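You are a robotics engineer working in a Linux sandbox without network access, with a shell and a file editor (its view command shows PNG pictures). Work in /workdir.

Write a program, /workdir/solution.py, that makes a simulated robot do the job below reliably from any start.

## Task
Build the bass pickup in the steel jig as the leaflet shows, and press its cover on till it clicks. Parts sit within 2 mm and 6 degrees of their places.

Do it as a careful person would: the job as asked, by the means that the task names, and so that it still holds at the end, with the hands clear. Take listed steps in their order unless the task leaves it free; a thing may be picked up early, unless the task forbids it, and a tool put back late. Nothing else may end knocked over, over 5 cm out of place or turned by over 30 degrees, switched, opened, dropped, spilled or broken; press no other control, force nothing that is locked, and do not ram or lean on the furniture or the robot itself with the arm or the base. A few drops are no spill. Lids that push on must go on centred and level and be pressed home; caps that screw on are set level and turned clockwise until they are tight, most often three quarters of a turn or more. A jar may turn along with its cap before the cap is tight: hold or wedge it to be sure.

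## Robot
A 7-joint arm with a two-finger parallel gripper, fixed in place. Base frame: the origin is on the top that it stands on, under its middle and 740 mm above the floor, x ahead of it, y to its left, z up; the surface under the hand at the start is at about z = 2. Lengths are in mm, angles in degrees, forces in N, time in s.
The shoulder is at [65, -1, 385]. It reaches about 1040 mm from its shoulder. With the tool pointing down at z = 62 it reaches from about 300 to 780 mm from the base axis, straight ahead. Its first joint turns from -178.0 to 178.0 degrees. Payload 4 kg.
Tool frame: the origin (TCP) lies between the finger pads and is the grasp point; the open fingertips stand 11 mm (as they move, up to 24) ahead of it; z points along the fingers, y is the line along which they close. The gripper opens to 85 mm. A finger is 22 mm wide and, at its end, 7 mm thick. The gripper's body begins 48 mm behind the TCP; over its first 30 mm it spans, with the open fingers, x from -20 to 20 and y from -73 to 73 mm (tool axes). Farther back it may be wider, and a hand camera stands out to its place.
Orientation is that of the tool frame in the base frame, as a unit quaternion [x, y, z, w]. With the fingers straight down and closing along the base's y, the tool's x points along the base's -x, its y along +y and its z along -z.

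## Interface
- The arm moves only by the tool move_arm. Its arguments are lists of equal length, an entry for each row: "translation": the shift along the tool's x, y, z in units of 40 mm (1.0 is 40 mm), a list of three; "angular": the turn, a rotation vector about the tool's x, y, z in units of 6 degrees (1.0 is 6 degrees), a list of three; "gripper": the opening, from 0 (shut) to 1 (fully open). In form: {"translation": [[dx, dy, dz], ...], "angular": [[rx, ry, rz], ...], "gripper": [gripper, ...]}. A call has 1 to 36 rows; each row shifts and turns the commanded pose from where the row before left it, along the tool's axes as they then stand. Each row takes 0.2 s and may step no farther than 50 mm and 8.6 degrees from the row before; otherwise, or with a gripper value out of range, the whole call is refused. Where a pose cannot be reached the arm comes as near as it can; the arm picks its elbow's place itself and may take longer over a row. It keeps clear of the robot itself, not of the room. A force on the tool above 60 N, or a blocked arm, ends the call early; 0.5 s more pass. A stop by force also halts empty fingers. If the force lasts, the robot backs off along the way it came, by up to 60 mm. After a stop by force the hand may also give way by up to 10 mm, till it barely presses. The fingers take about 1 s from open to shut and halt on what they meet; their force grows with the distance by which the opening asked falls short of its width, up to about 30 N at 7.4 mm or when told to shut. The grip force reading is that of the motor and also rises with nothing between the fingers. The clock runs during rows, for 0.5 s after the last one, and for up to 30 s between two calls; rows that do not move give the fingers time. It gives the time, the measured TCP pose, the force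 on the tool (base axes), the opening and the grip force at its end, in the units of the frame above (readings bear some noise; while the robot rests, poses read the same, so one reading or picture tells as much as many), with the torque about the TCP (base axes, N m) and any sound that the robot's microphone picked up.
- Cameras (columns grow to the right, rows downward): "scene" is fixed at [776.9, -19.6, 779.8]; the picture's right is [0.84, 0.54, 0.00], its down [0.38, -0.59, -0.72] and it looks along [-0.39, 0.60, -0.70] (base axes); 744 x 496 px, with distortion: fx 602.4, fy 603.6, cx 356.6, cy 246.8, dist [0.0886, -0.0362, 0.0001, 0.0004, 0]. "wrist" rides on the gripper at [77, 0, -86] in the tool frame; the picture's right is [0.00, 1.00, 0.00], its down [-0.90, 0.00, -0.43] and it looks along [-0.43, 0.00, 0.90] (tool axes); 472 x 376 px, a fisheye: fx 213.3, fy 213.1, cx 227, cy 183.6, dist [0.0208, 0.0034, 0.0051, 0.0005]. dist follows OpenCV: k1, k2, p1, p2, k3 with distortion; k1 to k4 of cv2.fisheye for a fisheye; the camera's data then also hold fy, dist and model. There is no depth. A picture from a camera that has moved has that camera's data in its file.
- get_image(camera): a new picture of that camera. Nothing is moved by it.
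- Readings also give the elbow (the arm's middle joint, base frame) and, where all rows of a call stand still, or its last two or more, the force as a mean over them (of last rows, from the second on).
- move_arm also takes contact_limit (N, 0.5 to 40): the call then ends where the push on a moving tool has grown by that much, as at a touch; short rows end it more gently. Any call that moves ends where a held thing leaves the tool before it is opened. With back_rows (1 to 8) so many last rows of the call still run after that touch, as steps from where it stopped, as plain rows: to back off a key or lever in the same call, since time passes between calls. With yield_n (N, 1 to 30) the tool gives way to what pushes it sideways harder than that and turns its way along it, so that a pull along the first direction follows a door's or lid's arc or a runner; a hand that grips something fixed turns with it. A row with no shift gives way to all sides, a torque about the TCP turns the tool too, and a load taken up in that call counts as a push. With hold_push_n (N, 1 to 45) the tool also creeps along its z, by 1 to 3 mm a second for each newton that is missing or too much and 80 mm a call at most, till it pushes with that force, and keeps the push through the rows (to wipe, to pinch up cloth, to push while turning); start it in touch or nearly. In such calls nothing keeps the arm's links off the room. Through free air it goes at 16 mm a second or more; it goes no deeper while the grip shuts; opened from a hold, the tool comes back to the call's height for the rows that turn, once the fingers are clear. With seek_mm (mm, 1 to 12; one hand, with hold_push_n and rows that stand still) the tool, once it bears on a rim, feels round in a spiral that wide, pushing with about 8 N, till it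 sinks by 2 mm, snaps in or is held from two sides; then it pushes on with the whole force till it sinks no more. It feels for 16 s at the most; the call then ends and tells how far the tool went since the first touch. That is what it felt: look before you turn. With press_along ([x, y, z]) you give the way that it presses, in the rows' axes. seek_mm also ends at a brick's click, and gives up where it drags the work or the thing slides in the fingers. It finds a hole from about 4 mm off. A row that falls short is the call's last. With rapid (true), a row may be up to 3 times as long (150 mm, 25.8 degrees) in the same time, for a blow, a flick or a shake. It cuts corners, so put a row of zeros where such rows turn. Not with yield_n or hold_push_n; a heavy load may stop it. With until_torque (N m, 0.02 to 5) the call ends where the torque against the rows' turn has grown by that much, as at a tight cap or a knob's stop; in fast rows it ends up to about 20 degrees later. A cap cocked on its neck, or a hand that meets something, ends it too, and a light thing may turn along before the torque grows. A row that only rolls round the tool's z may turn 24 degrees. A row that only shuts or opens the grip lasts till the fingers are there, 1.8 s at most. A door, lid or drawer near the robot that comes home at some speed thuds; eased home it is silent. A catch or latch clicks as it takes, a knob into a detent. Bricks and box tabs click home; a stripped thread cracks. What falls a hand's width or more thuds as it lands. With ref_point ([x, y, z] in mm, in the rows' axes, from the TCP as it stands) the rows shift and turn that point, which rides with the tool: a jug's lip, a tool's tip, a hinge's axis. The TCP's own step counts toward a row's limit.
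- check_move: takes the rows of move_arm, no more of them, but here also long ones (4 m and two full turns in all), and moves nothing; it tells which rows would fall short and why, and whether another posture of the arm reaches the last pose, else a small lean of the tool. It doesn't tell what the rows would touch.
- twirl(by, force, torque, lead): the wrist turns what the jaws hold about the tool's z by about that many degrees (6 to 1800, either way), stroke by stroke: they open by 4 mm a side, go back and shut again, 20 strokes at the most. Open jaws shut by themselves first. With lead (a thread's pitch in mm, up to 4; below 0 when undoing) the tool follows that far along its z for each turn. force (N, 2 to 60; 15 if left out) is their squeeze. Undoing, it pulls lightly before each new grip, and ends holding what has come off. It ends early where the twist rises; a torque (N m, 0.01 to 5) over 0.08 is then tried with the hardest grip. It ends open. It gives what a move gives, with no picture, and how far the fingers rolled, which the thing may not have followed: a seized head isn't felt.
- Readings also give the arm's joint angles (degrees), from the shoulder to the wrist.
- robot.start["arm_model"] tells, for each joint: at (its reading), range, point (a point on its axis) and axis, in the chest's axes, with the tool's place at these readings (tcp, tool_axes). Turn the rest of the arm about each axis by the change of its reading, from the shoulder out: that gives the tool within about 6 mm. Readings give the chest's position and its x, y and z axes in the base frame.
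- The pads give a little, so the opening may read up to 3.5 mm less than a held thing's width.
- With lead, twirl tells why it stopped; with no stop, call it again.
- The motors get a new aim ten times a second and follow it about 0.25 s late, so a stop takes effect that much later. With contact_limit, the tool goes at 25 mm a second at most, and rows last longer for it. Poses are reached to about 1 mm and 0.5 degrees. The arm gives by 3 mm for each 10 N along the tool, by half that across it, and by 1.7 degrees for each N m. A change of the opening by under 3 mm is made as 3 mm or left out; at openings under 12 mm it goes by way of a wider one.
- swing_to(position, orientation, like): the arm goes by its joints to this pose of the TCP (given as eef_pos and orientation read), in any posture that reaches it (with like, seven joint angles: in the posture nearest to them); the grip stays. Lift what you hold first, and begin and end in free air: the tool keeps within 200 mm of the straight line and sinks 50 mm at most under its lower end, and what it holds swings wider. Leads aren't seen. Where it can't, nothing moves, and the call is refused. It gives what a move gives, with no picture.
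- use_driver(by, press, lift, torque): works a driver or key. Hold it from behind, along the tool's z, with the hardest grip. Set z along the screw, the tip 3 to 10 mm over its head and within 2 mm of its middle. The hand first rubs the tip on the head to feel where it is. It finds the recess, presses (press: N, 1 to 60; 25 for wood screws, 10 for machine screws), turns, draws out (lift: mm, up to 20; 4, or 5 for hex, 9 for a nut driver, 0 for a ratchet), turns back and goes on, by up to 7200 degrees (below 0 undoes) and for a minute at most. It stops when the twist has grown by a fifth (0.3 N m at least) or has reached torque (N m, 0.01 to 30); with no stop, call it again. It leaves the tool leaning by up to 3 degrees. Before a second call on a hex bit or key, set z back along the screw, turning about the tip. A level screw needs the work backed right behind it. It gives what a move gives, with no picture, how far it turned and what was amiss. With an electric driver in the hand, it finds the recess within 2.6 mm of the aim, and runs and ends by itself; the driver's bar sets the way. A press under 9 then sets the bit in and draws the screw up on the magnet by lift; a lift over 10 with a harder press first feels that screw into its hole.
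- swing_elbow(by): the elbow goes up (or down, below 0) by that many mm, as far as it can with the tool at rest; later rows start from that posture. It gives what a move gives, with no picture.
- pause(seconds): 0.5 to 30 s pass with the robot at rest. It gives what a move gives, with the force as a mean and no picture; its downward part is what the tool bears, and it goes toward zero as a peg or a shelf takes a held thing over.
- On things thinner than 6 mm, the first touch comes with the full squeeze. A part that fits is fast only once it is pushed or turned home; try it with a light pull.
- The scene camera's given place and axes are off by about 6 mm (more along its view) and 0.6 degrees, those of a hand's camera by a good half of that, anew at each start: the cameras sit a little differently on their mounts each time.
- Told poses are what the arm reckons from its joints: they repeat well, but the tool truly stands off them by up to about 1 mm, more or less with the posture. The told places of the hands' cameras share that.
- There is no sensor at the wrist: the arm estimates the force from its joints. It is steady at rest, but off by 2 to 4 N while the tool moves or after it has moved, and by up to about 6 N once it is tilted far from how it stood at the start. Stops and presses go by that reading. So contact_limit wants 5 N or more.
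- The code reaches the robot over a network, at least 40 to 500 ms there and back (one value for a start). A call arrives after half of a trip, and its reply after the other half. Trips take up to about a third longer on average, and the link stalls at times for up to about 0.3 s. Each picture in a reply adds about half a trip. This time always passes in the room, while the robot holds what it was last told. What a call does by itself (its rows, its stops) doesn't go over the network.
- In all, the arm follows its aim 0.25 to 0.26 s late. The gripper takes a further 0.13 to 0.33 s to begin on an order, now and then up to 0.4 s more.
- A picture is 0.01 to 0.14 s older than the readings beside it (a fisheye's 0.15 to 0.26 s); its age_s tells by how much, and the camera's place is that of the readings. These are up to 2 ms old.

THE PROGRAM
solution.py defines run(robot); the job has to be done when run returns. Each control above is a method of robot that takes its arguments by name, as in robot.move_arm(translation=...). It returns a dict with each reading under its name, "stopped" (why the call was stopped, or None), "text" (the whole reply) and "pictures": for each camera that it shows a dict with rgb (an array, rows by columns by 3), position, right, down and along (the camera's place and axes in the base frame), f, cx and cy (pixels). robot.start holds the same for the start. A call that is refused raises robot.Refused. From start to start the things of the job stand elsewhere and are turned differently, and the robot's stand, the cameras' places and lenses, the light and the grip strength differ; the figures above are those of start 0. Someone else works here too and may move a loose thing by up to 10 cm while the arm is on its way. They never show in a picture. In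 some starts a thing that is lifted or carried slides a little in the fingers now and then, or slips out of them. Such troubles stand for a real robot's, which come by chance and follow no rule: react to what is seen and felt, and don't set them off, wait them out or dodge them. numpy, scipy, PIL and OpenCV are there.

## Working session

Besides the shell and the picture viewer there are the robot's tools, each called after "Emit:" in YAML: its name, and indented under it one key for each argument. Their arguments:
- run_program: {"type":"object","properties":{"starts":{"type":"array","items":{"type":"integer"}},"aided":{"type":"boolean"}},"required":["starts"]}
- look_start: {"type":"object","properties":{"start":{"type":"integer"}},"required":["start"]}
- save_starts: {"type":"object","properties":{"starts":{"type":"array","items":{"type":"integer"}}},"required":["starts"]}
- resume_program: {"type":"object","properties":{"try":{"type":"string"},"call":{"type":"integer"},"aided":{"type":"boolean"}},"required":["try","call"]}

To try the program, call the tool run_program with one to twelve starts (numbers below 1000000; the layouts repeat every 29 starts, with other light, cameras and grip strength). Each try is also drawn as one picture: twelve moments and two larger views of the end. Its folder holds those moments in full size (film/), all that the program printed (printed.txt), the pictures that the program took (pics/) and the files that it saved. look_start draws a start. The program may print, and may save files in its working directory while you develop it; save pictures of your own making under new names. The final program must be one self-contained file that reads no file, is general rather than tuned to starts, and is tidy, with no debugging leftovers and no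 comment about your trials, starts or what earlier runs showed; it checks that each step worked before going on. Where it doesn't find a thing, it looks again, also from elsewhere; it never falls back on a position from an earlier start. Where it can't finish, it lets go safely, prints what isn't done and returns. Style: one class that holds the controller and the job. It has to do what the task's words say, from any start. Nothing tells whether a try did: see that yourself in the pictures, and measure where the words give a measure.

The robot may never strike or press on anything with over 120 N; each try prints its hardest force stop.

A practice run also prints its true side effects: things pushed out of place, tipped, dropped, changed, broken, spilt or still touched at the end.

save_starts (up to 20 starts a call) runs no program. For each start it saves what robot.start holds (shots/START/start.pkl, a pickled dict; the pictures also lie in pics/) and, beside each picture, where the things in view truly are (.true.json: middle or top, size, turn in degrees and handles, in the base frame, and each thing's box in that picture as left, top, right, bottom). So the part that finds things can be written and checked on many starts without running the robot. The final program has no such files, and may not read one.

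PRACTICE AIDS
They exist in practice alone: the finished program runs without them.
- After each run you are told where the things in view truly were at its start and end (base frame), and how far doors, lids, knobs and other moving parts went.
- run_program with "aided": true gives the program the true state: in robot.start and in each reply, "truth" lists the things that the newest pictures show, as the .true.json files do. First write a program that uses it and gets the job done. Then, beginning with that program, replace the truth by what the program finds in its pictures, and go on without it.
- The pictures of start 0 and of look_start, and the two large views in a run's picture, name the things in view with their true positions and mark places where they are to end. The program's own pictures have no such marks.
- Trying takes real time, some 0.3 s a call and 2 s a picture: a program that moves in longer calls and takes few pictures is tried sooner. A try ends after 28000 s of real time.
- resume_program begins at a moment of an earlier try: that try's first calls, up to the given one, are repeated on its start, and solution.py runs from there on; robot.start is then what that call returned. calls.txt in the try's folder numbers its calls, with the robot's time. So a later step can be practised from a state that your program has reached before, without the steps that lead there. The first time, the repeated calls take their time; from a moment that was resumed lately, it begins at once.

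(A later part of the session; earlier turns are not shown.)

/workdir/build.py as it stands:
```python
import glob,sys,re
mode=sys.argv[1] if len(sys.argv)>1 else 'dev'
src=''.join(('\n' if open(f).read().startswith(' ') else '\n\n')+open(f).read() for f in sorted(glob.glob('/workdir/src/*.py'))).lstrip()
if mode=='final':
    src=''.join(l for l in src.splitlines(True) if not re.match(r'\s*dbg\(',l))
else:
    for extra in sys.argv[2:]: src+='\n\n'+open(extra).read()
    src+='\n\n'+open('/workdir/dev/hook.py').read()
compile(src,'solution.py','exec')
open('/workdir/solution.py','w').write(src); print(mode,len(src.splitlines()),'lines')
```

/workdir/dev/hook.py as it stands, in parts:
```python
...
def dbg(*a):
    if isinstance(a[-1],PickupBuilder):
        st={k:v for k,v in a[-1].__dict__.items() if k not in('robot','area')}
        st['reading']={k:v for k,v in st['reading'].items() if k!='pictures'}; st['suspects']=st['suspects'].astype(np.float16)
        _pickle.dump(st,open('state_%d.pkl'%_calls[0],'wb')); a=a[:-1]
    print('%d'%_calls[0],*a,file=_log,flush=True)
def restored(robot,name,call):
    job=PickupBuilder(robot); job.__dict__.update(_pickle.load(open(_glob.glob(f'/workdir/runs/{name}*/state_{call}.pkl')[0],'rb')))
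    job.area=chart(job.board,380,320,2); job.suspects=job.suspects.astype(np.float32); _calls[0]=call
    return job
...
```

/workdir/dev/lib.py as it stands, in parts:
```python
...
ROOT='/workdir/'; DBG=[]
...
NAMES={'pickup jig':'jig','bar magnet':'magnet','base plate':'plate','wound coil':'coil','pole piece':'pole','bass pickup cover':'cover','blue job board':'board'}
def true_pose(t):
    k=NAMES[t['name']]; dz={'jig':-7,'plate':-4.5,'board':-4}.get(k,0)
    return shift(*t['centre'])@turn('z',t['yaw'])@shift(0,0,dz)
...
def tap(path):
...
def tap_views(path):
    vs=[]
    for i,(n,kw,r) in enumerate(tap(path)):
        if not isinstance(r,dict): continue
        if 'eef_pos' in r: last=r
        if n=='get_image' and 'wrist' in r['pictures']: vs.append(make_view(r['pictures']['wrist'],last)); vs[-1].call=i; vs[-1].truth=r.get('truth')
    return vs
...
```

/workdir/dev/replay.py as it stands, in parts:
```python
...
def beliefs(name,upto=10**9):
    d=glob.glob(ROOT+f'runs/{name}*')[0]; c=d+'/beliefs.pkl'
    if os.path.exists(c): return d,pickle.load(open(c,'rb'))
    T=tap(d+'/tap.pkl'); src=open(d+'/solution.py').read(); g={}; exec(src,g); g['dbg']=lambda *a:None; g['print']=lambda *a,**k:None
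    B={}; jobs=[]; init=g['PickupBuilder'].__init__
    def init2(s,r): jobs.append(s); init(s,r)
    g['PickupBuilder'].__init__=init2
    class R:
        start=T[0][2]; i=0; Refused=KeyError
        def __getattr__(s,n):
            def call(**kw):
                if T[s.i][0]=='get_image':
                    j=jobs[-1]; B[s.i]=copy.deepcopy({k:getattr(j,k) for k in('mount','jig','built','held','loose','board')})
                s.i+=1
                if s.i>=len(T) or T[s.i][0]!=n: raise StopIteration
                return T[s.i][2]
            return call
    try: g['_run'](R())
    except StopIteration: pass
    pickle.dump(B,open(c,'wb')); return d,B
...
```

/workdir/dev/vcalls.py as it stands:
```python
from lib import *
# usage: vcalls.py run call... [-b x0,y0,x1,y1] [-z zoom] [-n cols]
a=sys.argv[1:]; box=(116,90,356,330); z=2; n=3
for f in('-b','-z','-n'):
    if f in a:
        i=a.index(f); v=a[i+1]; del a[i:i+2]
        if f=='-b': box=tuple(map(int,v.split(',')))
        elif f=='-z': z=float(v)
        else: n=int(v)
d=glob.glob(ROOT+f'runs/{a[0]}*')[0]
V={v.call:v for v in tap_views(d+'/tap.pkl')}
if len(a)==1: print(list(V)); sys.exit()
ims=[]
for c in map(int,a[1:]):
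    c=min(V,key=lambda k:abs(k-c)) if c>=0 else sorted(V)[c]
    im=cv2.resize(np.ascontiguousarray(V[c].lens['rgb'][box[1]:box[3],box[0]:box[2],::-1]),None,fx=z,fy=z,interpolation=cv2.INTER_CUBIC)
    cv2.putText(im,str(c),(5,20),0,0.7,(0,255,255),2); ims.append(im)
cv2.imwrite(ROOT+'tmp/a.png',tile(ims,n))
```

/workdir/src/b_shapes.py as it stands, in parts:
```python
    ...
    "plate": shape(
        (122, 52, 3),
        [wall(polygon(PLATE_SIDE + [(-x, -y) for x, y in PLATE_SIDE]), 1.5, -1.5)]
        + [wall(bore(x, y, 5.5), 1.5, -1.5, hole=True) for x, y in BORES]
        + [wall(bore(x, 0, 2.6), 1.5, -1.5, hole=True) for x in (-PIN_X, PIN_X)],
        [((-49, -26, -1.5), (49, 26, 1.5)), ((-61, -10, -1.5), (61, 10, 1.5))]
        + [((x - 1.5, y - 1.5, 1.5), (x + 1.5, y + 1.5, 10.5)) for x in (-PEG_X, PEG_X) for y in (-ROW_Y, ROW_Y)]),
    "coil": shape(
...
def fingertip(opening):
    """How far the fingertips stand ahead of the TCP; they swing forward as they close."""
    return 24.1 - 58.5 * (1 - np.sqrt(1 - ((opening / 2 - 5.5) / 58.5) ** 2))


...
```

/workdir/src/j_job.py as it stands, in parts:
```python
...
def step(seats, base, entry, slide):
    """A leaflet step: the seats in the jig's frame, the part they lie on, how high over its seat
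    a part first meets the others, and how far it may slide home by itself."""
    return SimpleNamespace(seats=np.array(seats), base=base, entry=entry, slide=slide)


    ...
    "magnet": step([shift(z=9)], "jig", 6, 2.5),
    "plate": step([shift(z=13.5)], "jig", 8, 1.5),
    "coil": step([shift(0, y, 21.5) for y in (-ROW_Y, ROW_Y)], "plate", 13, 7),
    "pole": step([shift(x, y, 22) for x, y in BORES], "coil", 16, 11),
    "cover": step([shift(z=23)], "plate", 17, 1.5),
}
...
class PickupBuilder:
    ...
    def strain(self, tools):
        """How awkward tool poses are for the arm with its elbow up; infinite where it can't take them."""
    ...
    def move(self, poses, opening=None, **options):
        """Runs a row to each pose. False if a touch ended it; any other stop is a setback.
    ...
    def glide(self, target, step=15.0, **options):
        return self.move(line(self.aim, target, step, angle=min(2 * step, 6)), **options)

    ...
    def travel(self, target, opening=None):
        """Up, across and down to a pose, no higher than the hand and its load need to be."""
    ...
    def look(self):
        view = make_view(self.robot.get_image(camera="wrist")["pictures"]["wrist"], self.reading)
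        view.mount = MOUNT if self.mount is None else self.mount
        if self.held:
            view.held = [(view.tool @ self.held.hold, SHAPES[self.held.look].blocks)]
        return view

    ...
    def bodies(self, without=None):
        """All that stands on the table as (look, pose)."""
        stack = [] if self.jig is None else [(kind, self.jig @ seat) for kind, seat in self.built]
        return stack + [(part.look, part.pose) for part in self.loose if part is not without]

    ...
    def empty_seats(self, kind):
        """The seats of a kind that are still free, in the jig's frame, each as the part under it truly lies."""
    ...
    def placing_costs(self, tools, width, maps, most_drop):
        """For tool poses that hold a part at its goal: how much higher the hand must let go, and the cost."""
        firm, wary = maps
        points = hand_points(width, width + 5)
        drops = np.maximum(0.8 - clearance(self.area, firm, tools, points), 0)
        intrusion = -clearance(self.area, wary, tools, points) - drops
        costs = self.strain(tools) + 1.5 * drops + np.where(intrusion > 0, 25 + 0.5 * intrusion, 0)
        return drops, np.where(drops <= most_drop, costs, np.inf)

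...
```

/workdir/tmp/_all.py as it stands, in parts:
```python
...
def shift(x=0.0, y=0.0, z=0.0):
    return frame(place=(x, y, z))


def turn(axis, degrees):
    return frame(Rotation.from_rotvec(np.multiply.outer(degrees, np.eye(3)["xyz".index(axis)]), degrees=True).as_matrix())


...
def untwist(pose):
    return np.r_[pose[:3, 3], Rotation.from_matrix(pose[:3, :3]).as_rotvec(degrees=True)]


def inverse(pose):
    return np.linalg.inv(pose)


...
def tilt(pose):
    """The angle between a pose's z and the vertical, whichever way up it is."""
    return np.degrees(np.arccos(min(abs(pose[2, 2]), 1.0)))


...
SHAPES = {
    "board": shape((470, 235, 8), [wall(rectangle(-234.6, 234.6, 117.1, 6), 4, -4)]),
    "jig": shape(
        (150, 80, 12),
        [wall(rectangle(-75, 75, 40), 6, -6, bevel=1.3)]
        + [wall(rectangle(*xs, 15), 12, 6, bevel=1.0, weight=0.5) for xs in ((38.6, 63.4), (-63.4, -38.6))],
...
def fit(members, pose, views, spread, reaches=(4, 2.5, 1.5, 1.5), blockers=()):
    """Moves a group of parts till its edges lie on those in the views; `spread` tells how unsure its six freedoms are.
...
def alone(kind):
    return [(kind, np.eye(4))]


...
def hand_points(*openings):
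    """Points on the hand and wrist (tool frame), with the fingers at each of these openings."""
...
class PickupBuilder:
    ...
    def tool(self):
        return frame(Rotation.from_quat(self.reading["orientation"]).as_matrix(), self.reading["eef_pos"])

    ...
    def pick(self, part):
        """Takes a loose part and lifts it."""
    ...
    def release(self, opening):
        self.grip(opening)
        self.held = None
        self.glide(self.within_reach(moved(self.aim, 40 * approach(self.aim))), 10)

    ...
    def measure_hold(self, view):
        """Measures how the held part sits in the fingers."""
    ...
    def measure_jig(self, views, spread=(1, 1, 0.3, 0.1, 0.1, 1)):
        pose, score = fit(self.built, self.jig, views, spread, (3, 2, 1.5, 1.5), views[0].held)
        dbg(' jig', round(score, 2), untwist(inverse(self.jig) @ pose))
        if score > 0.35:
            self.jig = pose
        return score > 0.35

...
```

```bash
cd /workdir && python - <<'E'
p='dev/replay.py'; s=open(p).read()
s=s.replace("    except StopIteration: pass","    except (StopIteration,) : pass")
s=s.replace("g={}; exec(src,g);","g={'__name__':'x'}; exec(src,g);")
open(p,'w').write(s)
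E
cd dev; cat > thold.py <<'E'
from replay import *
np.set_printoptions(precision=1,suppress=True,linewidth=200)
for name in sys.argv[1:]:
    d,B=beliefs(name); V={v.call:v for v in tap_views(d+'/tap.pkl')}
    print(name,{t['name'][-5:]:(t['size'],t['foot_top_z']) for c in list(B)[-12:] for t in V[c].truth if t['name'] in NAMES and abs(t['centre'][0]-B[c]['jig'][0,3])<20 and abs(t['centre'][1]-B[c]['jig'][1,3])<40})
    for c,b in B.items():
        v=V[c]; h=b['held']
        if not h or h.kind=='pole' or h.look!=h.kind or np.linalg.norm((v.tool-b['jig'])[:2,3])>50: continue
        v.mount=b['mount']
        p,s=fit(alone(h.look),v.tool@h.hold,[v],(3,1,3,4,4,2),(5,3,2,1.5,1.5))
        J,sj=fit(b['built'],b['jig'],[v],(1,1,1,.1,.1,1),(3,2,1.5,1.5),[(p,SHAPES[h.look].blocks)])
        tr=lambda k,p:min([t for t in v.truth if NAMES.get(t['name'])==k],key=lambda t:np.linalg.norm(true_pose(t)[:3,3]-p[:3,3]))
        try: t=tr(h.kind,p); tj=tr('jig',J)
        except ValueError: continue
        R=v.tool[:3,:3].T
        print(c,h.kind,'%.2f'%s,'hold',untwist(inverse(turn('x',180))@inverse(v.tool)@p@turn('z',180*((inverse(v.tool)@p)[0,0]<0)))[[0,1,2,3,4,5]],'err',R@(p-true_pose(t))[:3,3],'tilt %.1f/%d'%(tilt(p),t['tilt']),'| jig %.2f'%sj,R@(J-true_pose(tj))[:3,3])
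E
python thold.py 013_start44 013_start30
```

```text
013_start44 {'p jig': ([150.0, 80.0, 26.0], [10.0, 36.0]), 'agnet': ([76.0, 32.0, 6.0], [22.0, 28.0]), 'plate': ([122.0, 52.0, 12.0], [28.0, 40.0]), ' coil': ([83.0, 21.0, 13.0], [30.0, 43.0]), 'piece': ([10.0, 10.0, 20.0], [28.0, 48.0])}
24 magnet 0.74 hold [  0.5   0.1 -22.1   0.3  -4.6  -0.1] err [-1.2 -0.1  0.6] tilt 0.3/0 | jig 0.76 [-1.2 -0.2  0. ]
26 magnet 0.78 hold [  0.4  -0.1 -23.1   0.4  -3.3  -0.5] err [-1.3  0.1  1.7] tilt 2.3/1 | jig 0.72 [-0.4 -0.2 -0.8]
29 magnet 0.74 hold [  0.8  -0.1 -22.5   0.5  -3.6  -0.3] err [-0.1  0.1  0.7] tilt 0.7/1 | jig 0.69 [-0.  -0.2 -0.5]
40 plate 0.83 hold [ 22.1   0.2 -15.3   1.1  -9.8   0.4] err [ 0.4 -1.3  1.3] tilt 1.0/1 | jig 0.75 [-0.5 -0.4 -0.4]
42 plate 0.85 hold [ 22.1   0.2 -15.2   1.1  -9.6   0.4] err [-0.1 -1.1  0.9] tilt 0.4/1 | jig 0.82 [-0.6 -0.9 -1.3]
45 plate 0.85 hold [ 22.2   0.2 -15.3   1.   -9.7   0.4] err [ 0.2 -0.7  1.1] tilt 0.3/0 | jig 0.82 [-0.5 -0.7 -0.8]
56 coil 0.74 hold [ -1.1  -0.1 -25.5  -2.4   0.1   0.1] err [-1.2 -0.6  1.9] tilt 2.5/5 | jig 0.78 [-0.9 -0.5 -0.3]
58 coil 0.76 hold [ -0.6   0.1 -24.9  -1.2  -0.3  -0.1] err [-1.2 -0.4  0.9] tilt 2.0/5 | jig 0.80 [-1.1 -0.2  0.2]
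61 coil 0.75 hold [  0.3   0.  -23.7  -2.3  -1.1   0.1] err [-0.6 -0.8 -0.5] tilt 3.7/5 | jig 0.74 [-0.5  0.   0.1]
63 coil 0.74 hold [ -0.4   0.1 -24.7  -1.2  -0.5  -0.1] err [-1.  -0.7  0.4] tilt 2.9/5 | jig 0.75 [-0.3  0.  -0.3]
66 coil 0.73 hold [  0.1   0.  -24.   -2.4  -0.9   0. ] err [ 0.1 -0.6 -0.3] tilt 4.6/6 | jig 0.75 [-0.5 -0.   0.2]
68 coil 0.71 hold [ -0.5  -0.  -24.8  -2.4  -0.2  -0.1] err [-1.  -0.2  0.3] tilt 4.3/6 | jig 0.78 [-0.6  0.  -0.1]
71 coil 0.75 hold [ -0.1  -0.1 -24.2  -2.8  -0.6  -0.1] err [-0.4 -0.6  0.5] tilt 5.5/6 | jig 0.77 [-1.6 -0.1 -0. ]
108 coil 0.74 hold [  0.2   0.  -26.8   0.3   0.3   0.1] err [-1.1 -0.6  0.4] tilt 0.5/178 | jig 0.72 [-1.8 -0.3 -0.3]
110 coil 0.75 hold [  0.3   0.1 -26.7   0.8   0.2   0.2] err [-0.8 -0.8  0.3] tilt 1.6/177 | jig 0.67 [-1.3 -0.2 -0.2]
113 coil 0.75 hold [  0.6   0.1 -26.1   0.   -0.6   0.2] err [ 0.2 -0.5 -0.2] tilt 2.9/177 | jig 0.65 [-0.5 -0.5 -0.1]
013_start30 {'p jig': ([150.0, 80.0, 26.0], [10.0, 36.0]), 'agnet': ([76.0, 32.0, 6.0], [22.0, 28.0]), 'plate': ([122.0, 52.0, 12.0], [28.0, 40.0]), ' coil': ([83.0, 21.0, 13.0], [30.0, 43.0]), 'piece': ([10.0, 10.0, 20.0], [28.0, 48.0])}
25 magnet 0.85 hold [  3.8   0.  -23.6   0.3 -14.6   0.1] err [-0.6 -0.6  0.2] tilt 0.7/1 | jig 0.81 [ 0.  -0.2 -0.3]
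27 magnet 0.80 hold [  4.   -0.  -23.4   0.3 -14.7   0. ] err [-0.6 -0.7  0.3] tilt 0.3/1 | jig 0.76 [-0.4 -0.1 -0. ]
30 magnet 0.73 hold [  3.8   0.1 -25.1   0.4 -11.8   0.3] err [-0.6 -0.1  2.5] tilt 3.1/1 | jig 0.75 [-0.2 -0.3 -0.4]
41 plate 0.76 hold [ -0.9  -0.1 -16.7  -4.1   5.1   0.2] err [-0.3  0.1  0.2] tilt 4.1/4 | jig 0.79 [ 0.1 -0.3 -0.3]
43 plate 0.78 hold [ -0.9  -0.  -16.7  -4.8   4.8   0. ] err [ 0.4 -0.2  0.3] tilt 2.8/2 | jig 0.81 [-0.2 -0.6 -0.7]
46 plate 0.81 hold [ -0.9  -0.1 -16.8  -4.6   5.3   0.1] err [ 0.3 -0.3  0.8] tilt 1.1/1 | jig 0.77 [-0.2 -0.6 -0.4]
57 coil 0.73 hold [ -6.9  -0.  -27.3  -0.8  18.8  -0.2] err [ 0.7 -1.2 -0.1] tilt 1.6/3 | jig 0.91 [ 0.1 -0.5 -0. ]
59 coil 0.73 hold [ -6.8  -0.3 -27.   -0.8  18.6   0.1] err [ 0.1 -0.2 -0.6] tilt 1.8/3 | jig 0.88 [ 0.  -0.4  0. ]
62 coil 0.74 hold [ -7.4  -0.2 -27.4  -1.3  22.1   0.4] err [ 0.5 -0.8  0.1] tilt 2.1/1 | jig 0.81 [ 0.4 -0.3  0.2]
73 coil 0.78 hold [ -0.6  -0.  -25.3  -0.8   0.4   0.5] err [-0.1 -0.7  0. ] tilt 0.4/1 | jig 0.80 [ 0.5 -0.5 -0.4]
75 coil 0.79 hold [ -0.1  -0.1 -24.9  -1.    0.4   0.3] err [-0.  -0.3  0.2] tilt 1.1/1 | jig 0.79 [ 0.5 -0.3  0.1]
78 coil 0.77 hold [ -0.    0.  -24.7  -0.6   0.2   0.5] err [ 0.5 -0.3 -0.8] tilt 1.7/2 | jig 0.79 [ 0.6 -0.3 -0.2]
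```

```bash
cd /workdir; python - <<'E'
import re,numpy as np
L=open('runs/013_start30/dbg.txt').read().split('\n'); n=0
for i,l in enumerate(L):
    if 'sighted cover' in l:
        n+=1; v=np.array(l.split('[')[1].strip(']').split(),float)
        if np.abs(v[[0,1,5]]).max()>1.8 or float(l.split()[3])<0.8: print(l, '|',[x[:150] for x in L[i-4:i] if 'stopped' in x])
    if ' survey ' in l: print(l[:120])
print(n, sum('force on the tool' in l for l in L))
E
```

```text
12 survey jig 345,479,15 t1 0.86; plate 232,480,18 t0 0.62; cover 192,614,17 t9 0.77; magnet 244,315,20 t0 0.81; coil 43
972 survey cover 240,615,18 t0 0.76;
1442 survey cover 241,616,18 t0 0.78;
1814  sighted cover 0.9 [ 1.95 -0.52  0.88 -0.24  0.37  0.05] | []
2583 survey cover 253,616,17 t0 0.79;
329 15
```

```bash
cd /workdir; grep -E "^(8[3-9]|9[0-9]|1[0-9][0-9]|2[01][0-9])  hold" runs/013_start30/dbg.txt | cut -c1-70 | awk 'NR%3==2'; cd dev; python vcalls.py 013_start30 91 107 139 187 97 113 145 220 -b 185,160,285,260 -z 3.5 -n 4
```

```text
91  hold 0.37 [-0.92  0.15  0.25 -0.3   0.06 -0.  ]
107  hold 0.34 [-0.27 -0.18  0.03  0.09  0.01 -0.  ]
123  hold 0.36 [-0.68 -0.17  0.66  0.14 -0.25 -0.  ]
139  hold 0.36 [0.53 0.3  0.38 0.09 0.04 0.  ]
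155  hold 0.39 [ 0.11  0.24  0.09  0.08  0.06 -0.  ]
171  hold 0.26 [-0.33  0.4   0.21 -0.23 -0.01  0.  ]
187  hold 0.46 [-0.38  0.65  0.37 -0.28 -0.22 -0.  ]
214  hold 0.34 [-0.25 -0.25  0.22  0.04 -0.03  0.  ]
```

View /workdir/tmp/a.png

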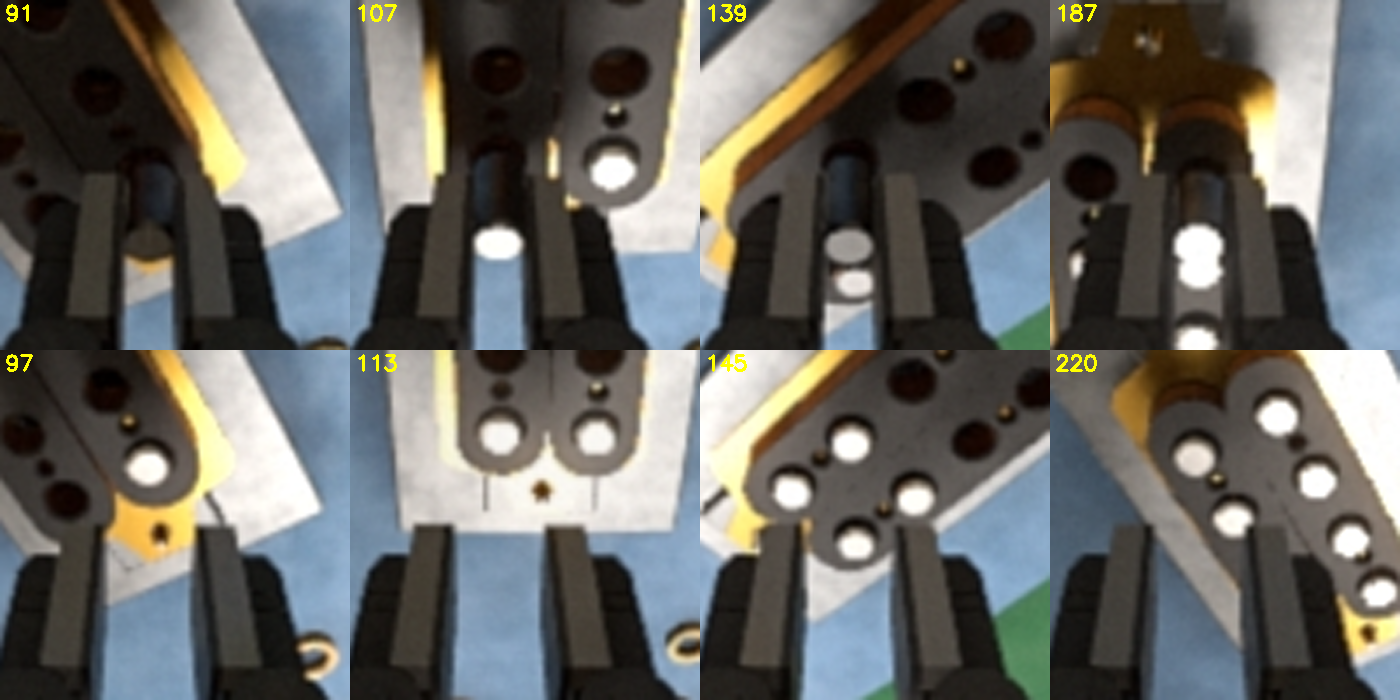

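```bash
cd /workdir && python - <<'E'
p='src/j_job.py'; s=open(p).read()
s=s.replace('"plate": step([shift(z=13.5)]','"plate": step([shift(z=13.25)]').replace('shift(0, y, 21.5)','shift(0, y, 21)').replace('"coil", 16, 11)','"coil", 15.5, 11)').replace('step([shift(z=23)]','step([shift(z=22.5)]')
s=s.replace('''        stack = [] if self.jig is None else [(kind, self.jig @ seat) for kind, seat in self.built]
''','''        stack = [] if self.jig is None else [(kind, self.jig @ seat) for kind, seat in self.built]
''')
s=s.replace('''        firm, wary = maps
        points = hand_points(width, width + 5)
''','''        firm, wary = maps
        points = hand_points(width + 2.5, width + 5)
''')
open(p,'w').write(s)
p='src/b_shapes.py'; s=open(p).read()
s=s.replace('''        (122, 52, 3),''','''        (122, 52, 2.5),''').replace('1.5, -1.5)]','1.25, -1.25)]').replace('1.5, -1.5, hole','1.25, -1.25, hole').replace('((-49, -26, -1.5), (49, 26, 1.5)), ((-61, -10, -1.5), (61, 10, 1.5))','((-49, -26, -1.25), (49, 26, 1.25)), ((-61, -10, -1.25), (61, 10, 1.25))').replace('y - 1.5, 1.5), (x + 1.5, y + 1.5, 10.5)','y - 1.5, 1.25), (x + 1.5, y + 1.5, 10.5)')
open(p,'w').write(s)
E
grep -n "1.25" src/b_shapes.py; cat > dev/x_cover.py <<'E'
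def run(robot):
    j=restored(robot,'013_start30',220)
    j.pick([p for p in j.loose if p.kind=='cover'][0]); held=j.held
    seat=j.empty_seats('cover')[0]; way=turn('z',0)
    goal=lambda h: j.jig@seat@shift(z=h)@way@inverse(held.hold)
    if not np.isfinite(j.strain(goal(0)[None])[0]): way=turn('z',180)
    j.travel(goal(30))
    for h in (20,18):
        v=j.look(); j.measure_hold(v); j.measure_jig([v]); j.glide(goal(h),5)
    for h in np.arange(16.5,-9,-1.5):
        j.move([goal(h),goal(h),goal(h)]); dbg('H',h,untwist(inverse(j.jig@seat)@j.tool@held.hold@inverse(way)),j.reading['wrist_force'],j.reading['moment'],j.reading['grip_width'],j.sounds)
        if j.reading['wrist_force'][2]>22: break
    j.measure_hold(j.look()); j.release(56); j.look()
    def tool(h): return j.jig@seat@shift(z=8+h)@turn('z',b)@turn('x',180)@shift(z=-fingertip(70))
    b=90
    if j.strain(tool(0)[None])[0]>j.strain((tool(0)@turn('z',180))[None])[0]: b=-90
    j.travel(tool(25),70); j.look(); j.glide(tool(10))
    for h in np.arange(8,-16,-1.5):
        j.move([tool(h)]*3); dbg('H',h,untwist(inverse(tool(0))@j.tool),j.reading['wrist_force'],j.reading['moment'],j.reading['grip_width'],j.sounds)
        if j.reading['wrist_force'][2]>42: break
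    j.look(); j.glide(tool(50)); j.look()
E
python build.py dev dev/x_cover.py
```

```text
61:        [wall(polygon(PLATE_SIDE + [(-x, -y) for x, y in PLATE_SIDE]), 1.25, -1.25)]
62:        + [wall(bore(x, y, 5.5), 1.25, -1.25, hole=True) for x, y in BORES]
63:        + [wall(bore(x, 0, 2.6), 1.25, -1.25, hole=True) for x in (-PIN_X, PIN_X)],
64:        [((-49, -26, -1.25), (49, 26, 1.25)), ((-61, -10, -1.25), (61, 10, 1.25))]
65:        + [((x - 1.5, y - 1.5, 1.25), (x + 1.5, y + 1.5, 10.5)) for x in (-PEG_X, PEG_X) for y in (-ROW_Y, ROW_Y)]),
dev 1209 lines
```

Emit:
resume_program:
  try: "013_start30"
  call: 220
  aided: true

```text
start 30: the program ran to its end; ended at 398 s after 54 calls; force stops 0; side effects: none; picture: runs/014_start30/film.png
truly, at the start (base frame, mm): pickup jig middle [345.0, 480.0, 23.0], turned 90.0 degrees; bar magnet middle [245.0, 315.0, 21.0], turned 90.0 degrees; base plate middle [233.0, 480.0, 24.0], turned 90.0 degrees; wound coil middle [438.0, 659.0, 16.0], turned 46.0 degrees; wound coil middle [444.0, 438.0, 14.0], turned 68.0 degrees; pole piece middle [254.0, 385.0, 20.0], turned -66.0 degrees; pole piece middle [455.0, 281.0, 12.0], turned 13.0 degrees; pole piece middle [445.0, 317.0, 7.0], turned 90.0 degrees; pole piece middle [292.0, 330.0, 20.0], turned -1.0 degrees; pole piece middle [314.0, 599.0, 20.0], turned -79.0 degrees; pole piece middle [300.0, 626.0, 20.0], turned -150.0 degrees; pole piece middle [392.0, 284.0, 20.0], turned -9.0 degrees; pole piece middle [355.0, 224.0, 12.0], turned 62.0 degrees; bass pickup cover middle [193.0, 614.0, 17.0], turned 139.0 degrees; blue job board middle [315.0, 480.0, 10.0], turned 90.0 degrees; polish bottle middle [380.0, 180.0, 52.0], turned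 90.0 degrees
truly, at the end (base frame, mm): pickup jig middle [346.0, 481.0, 23.0], turned 90.0 degrees; base plate middle [345.0, 481.0, 34.0], turned 90.0 degrees; pole piece middle [335.0, 453.0, 38.0], turned -38.0 degrees; pole piece middle [335.0, 491.0, 38.0], turned 25.0 degrees; pole piece middle [335.0, 510.0, 38.0], turned 73.0 degrees; pole piece middle [356.0, 491.0, 38.0], turned 14.0 degrees; pole piece middle [356.0, 510.0, 38.0], turned -63.0 degrees; pole piece middle [356.0, 453.0, 38.0], turned -156.0 degrees; pole piece middle [335.0, 472.0, 38.0], turned 83.0 degrees; pole piece middle [356.0, 472.0, 38.0], turned 45.0 degrees; bass pickup cover middle [345.0, 481.0, 38.0], turned 90.0 degrees; blue job board middle [315.0, 480.0, 10.0], turned 90.0 degrees; polish bottle middle [380.0, 180.0, 52.0], turned 90.0 degrees; fret oil bottle middle [449.0, 180.0, 43.0], turned 90.0 degrees; pick tin middle [372.0, 105.0, 30.0], turned 90.0 degrees; orange duster middle [230.0, 118.0, 22.0], its own corners [[181.0, 86.0, 1.0], [155.0, 158.0, 3.0], [275.0, 88.0, 31.0], [295.0, 45.0, 1.0]], 20% lying open
Traceback (most recent call last):
  File "solution.py", line 1172, in run
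    j.look(); j.glide(tool(50)); j.look()
              ~~~~~~~^^^^^^^^^^
  File "solution.py", line 798, in glide
    return self.move(line(self.aim, target, step, angle=min(2 * step, 6)), **options)
           ~~~~~~~~~^^^^^^^^^^^^^^^^^^^^^^^^^^^^^^^^^^^^^^^^^^^^^^^^^^^^^^^^^^^^^^^^^
  File "solution.py", line 788, in move
    raise InterruptedError(stopped)
InterruptedError: stopped in row 4: the held thing left the tool; the commanded pose is now the measured one
```

```bash
cd /workdir; grep -v '^[0-9]*   move' runs/014*/dbg.txt | cut -c1-150; cat runs/014*/printed.txt
```

```text
222   elbow [80 62 -5 66 17 51 45] 329.1 None
223  sighted cover 0.9 [-0.12  0.19  0.37 -0.01 -0.13 -0.04]
223  grasp [ -0.   0. -19.  -0.   0.   0.] 61.6 2
229  hold 0.71 [ 0.31 -0.02  0.25 -0.35 -0.17  0.09]
229  jig 0.71 [-0.77  0.11  0.26 -0.   -0.03 -0.48]
231  hold 0.75 [-0.32 -0.01 -0.27 -0.18  0.48 -0.01]
231  jig 0.75 [ 0.07  0.   -0.05 -0.01 -0.01  0.4 ]
233 H 16.5 [-0.24 -0.08 16.44  0.21 -0.13  0.02] [-0.8, -0.4, 0.9] [0.09, -0.04, -0.06] 48.4 
234 H 15.0 [-0.39 -0.08 14.34  0.21  0.03  0.02] [0.0, -0.8, 0.6] [0.12, 0.12, -0.04] 48.4 
235 H 13.5 [ 0.07  0.35 13.94 -0.28 -0.13  0.02] [-0.5, -0.8, 0.9] [0.09, 0.02, -0.08] 48.4 
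236 H 12.0 [ 0.28  0.34 11.64 -0.28 -0.13  0.02] [0.4, -0.2, 1.0] [0.01, 0.17, -0.05] 48.4 
237 H 10.5 [ 0.38  0.34 10.84 -0.28 -0.13  0.02] [-0.9, -0.7, 0.6] [0.1, -0.03, -0.07] 48.4 
238 H 9.0 [-0.23  0.7   8.54  0.21  0.51  0.03] [-1.5, -0.5, 1.7] [0.08, -0.12, 0.0] 48.4 
239 H 7.5 [ 0.13 -0.5   7.34  0.21  0.03  0.02] [-1.2, -0.5, 2.0] [0.09, -0.06, -0.05] 48.4 
240 H 6.0 [0.04 0.59 6.34 0.21 0.03 0.02] [-1.0, -0.7, 1.3] [0.15, -0.03, -0.04] 48.4 
241 H 4.5 [ 0.3   0.23  4.44 -0.28 -0.13  0.02] [-1.2, -0.7, 1.8] [0.05, -0.09, 0.0] 48.4 
242 H 3.0 [-0.6  -0.07  3.43 -0.28 -0.13  0.02] [-1.8, 0.3, 1.2] [-0.06, -0.21, -0.02] 48.4 
243 H 1.5 [-0.39 -0.18  1.23 -0.28 -0.13  0.02] [-1.0, 0.1, 0.7] [-0.03, -0.1, 0.02] 48.4 
244 H 0.0 [ 0.21 -0.32  0.54  0.21 -0.13  0.02] [-2.3, -0.5, 2.7] [-0.08, -0.15, 0.0] 48.4 
245 H -1.5 [ 0.23 -0.35  0.24  0.13  0.11  0.02] [-2.4, -0.6, 4.4] [-0.21, -0.22, -0.01] 48.4 
246 H -3.0 [ 0.48 -0.36  0.14 -0.19  0.27  0.02] [-2.3, -1.2, 7.5] [-0.3, -0.29, -0.02] 48.4 
247 H -4.5 [ 0.45 -0.39  0.14 -0.27  0.35  0.02] [-2.5, -1.9, 9.6] [-0.32, -0.3, -0.02] 48.4 
248 H -6.0 [ 0.61 -0.39  0.04 -0.27  0.19  0.02] [-3.1, -1.7, 12.6] [-0.37, -0.29, -0.02] 48.4 
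249 H -7.5 [ 0.61 -0.49  0.04 -0.27  0.19  0.02] [-3.5, -2.3, 14.2] [-0.37, -0.28, -0.03] 48.4 
250  hold 0.64 [-0.27 -0.04  0.35  2.74  0.21  0.22]
257 H 8.0 [ 0.1   0.36 -7.33 -0.14 -0.08  0.11] [-1.1, -1.5, 1.9] [0.24, 0.0, -0.06] 70.4 
258 H 6.5 [ 0.1   0.45 -5.53 -0.14 -0.08  0.11] [-0.7, -1.8, 0.9] [0.31, 0.04, -0.06] 70.4 
259 H 5.0 [ 0.41  0.35 -4.24 -0.14 -0.08  0.11] [0.2, -1.1, 0.1] [0.2, 0.18, -0.06] 70.4 
260 H 3.5 [ 0.11 -0.86 -3.34 -0.14 -0.08  0.11] [-0.2, -0.8, 0.7] [0.15, 0.16, -0.04] 70.4 
261 H 2.0 [ 0.01  0.44 -1.43 -0.14 -0.08  0.11] [-0.5, -0.5, 0.9] [0.15, 0.08, -0.02] 70.4 
262 H 0.5 [ 0.02  0.03 -0.54 -0.14 -0.08  0.11] [-1.8, -0.5, 0.9] [0.15, -0.06, 0.0] 70.4 
263 H -1.0 [ 0.12 -0.07 -0.24 -0.03  0.03  0.11] [-2.3, -1.2, 3.1] [0.2, -0.11, 0.0] 70.8 
264 H -2.5 [ 0.42 -0.17  0.36  0.09  0.03 -0.24] [-3.6, -2.3, 7.2] [0.13, -0.17, -0.01] 71.3 
265 H -4.0 [ 0.62 -1.36 -0.94  0.2   0.15 -0.24] [-3.9, -0.8, 10.7] [-0.04, -0.22, -0.04] 67.2 
266 H -5.5 [ 0.62 -1.56 -0.74  0.2   0.15 -0.24] [-3.8, -1.5, 13.4] [-0.08, -0.2, -0.04] 67.6 
267 H -7.0 [ 0.63 -1.86 -0.64  0.2   0.15 -0.24] [-4.0, -1.9, 15.2] [-0.13, -0.19, -0.04] 68.0 
268 H -8.5 [ 0.63 -1.86 -0.54  0.31  0.15 -0.12] [-4.4, -1.4, 16.6] [-0.14, -0.18, -0.04] 68.0 
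269 H -10.0 [ 0.53 -1.97 -0.04  0.2   0.15 -0.12] [-5.1, -2.2, 19.9] [-0.19, -0.19, -0.04] 68.5 
270 H -11.5 [ 0.73 -2.07  0.26  0.31  0.15 -0.12] [-5.3, -2.9, 21.6] [-0.17, -0.14, -0.04] 68.7 
271 H -13.0 [ 0.63 -1.97  0.96 -0.03  0.15 -0.24] [-5.6, -4.0, 23.6] [-0.26, -0.13, -0.06] 68.7 snap
272 H -14.5 [ 0.63 -2.17  1.16 -0.14  0.15 -0.24] [-5.6, -4.2, 26.3] [-0.33, -0.14, -0.06] 69.2 snap
Traceback (most recent call last):
  File "solution.py", line 1172, in run
    j.look(); j.glide(tool(50)); j.look()
              ~~~~~~~^^^^^^^^^^
  File "solution.py", line 798, in glide
    return self.move(line(self.aim, target, step, angle=min(2 * step, 6)), **options)
           ~~~~~~~~~^^^^^^^^^^^^^^^^^^^^^^^^^^^^^^^^^^^^^^^^^^^^^^^^^^^^^^^^^^^^^^^^^
  File "solution.py", line 788, in move
    raise InterruptedError(stopped)
InterruptedError: stopped in row 4: the held thing left the tool; the commanded pose is now the measured one
```

```bash
cd /workdir/dev; python - <<'E'
from lib import *
T=tap(glob.glob(ROOT+'runs/014*/tap.pkl')[0])
for i,(n,kw,r) in enumerate(T):
    if 'heard' in r: print(i,r['text'][-200:],r['grasp_force'])
    if n=='get_image': print(i,[(t['centre'],t['tilt'],t['foot_top_z'],t['size'],{k:v for k,v in t.items() if k not in('name','centre','size','yaw','tilt','foot_top_z')}) for t in r['truth'] if 'cover' in t['name']])
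print([r.get('grasp_force') for n,kw,r in T[36:]])
E
python vcalls.py 014 30 33 35 53 -b 86,90,376,330 -z 2.4 -n 2
```

```text
3 [([193.0, 614.0, 17.0], 9, [2.0, 33.0], [90.0, 48.0, 16.0], {})]
9 [([345.0, 481.0, 69.0], 0, [61.0, 77.0], [90.0, 48.0, 16.0], {})]
11 [([345.0, 481.0, 59.0], 0, [51.0, 67.0], [90.0, 48.0, 16.0], {})]
30 [([346.0, 481.0, 39.0], 0, [31.0, 48.0], [90.0, 48.0, 16.0], {})]
33 [([345.0, 481.0, 40.0], 0, [32.0, 48.0], [90.0, 48.0, 16.0], {})]
35 [([345.0, 481.0, 40.0], 0, [32.0, 48.0], [90.0, 48.0, 16.0], {})]
51 0, 337.7, 600.9]
joints allow a turn about the tool's z of: [160.0, -270.0]
chest position: [-0.0, 0.0, 384.7]
chest axes: [[1.0, 0.0, 0.0003], [0.0, 1.0, 0.0003], [-0.0003, -0.0003, 1.0]]
heard: snap 9.3
53 [([346.0, 481.0, 38.0], 0, [30.0, 46.0], [90.0, 48.0, 16.0], {})]
[0.1, 0.0, 0.1, 0.1, 0.1, 0.1, 0.0, 0.4, 2.8, 4.1, 4.6, 5.4, 6.3, 6.7, 9.5, 9.3, 10.8, None, 0.0]
```

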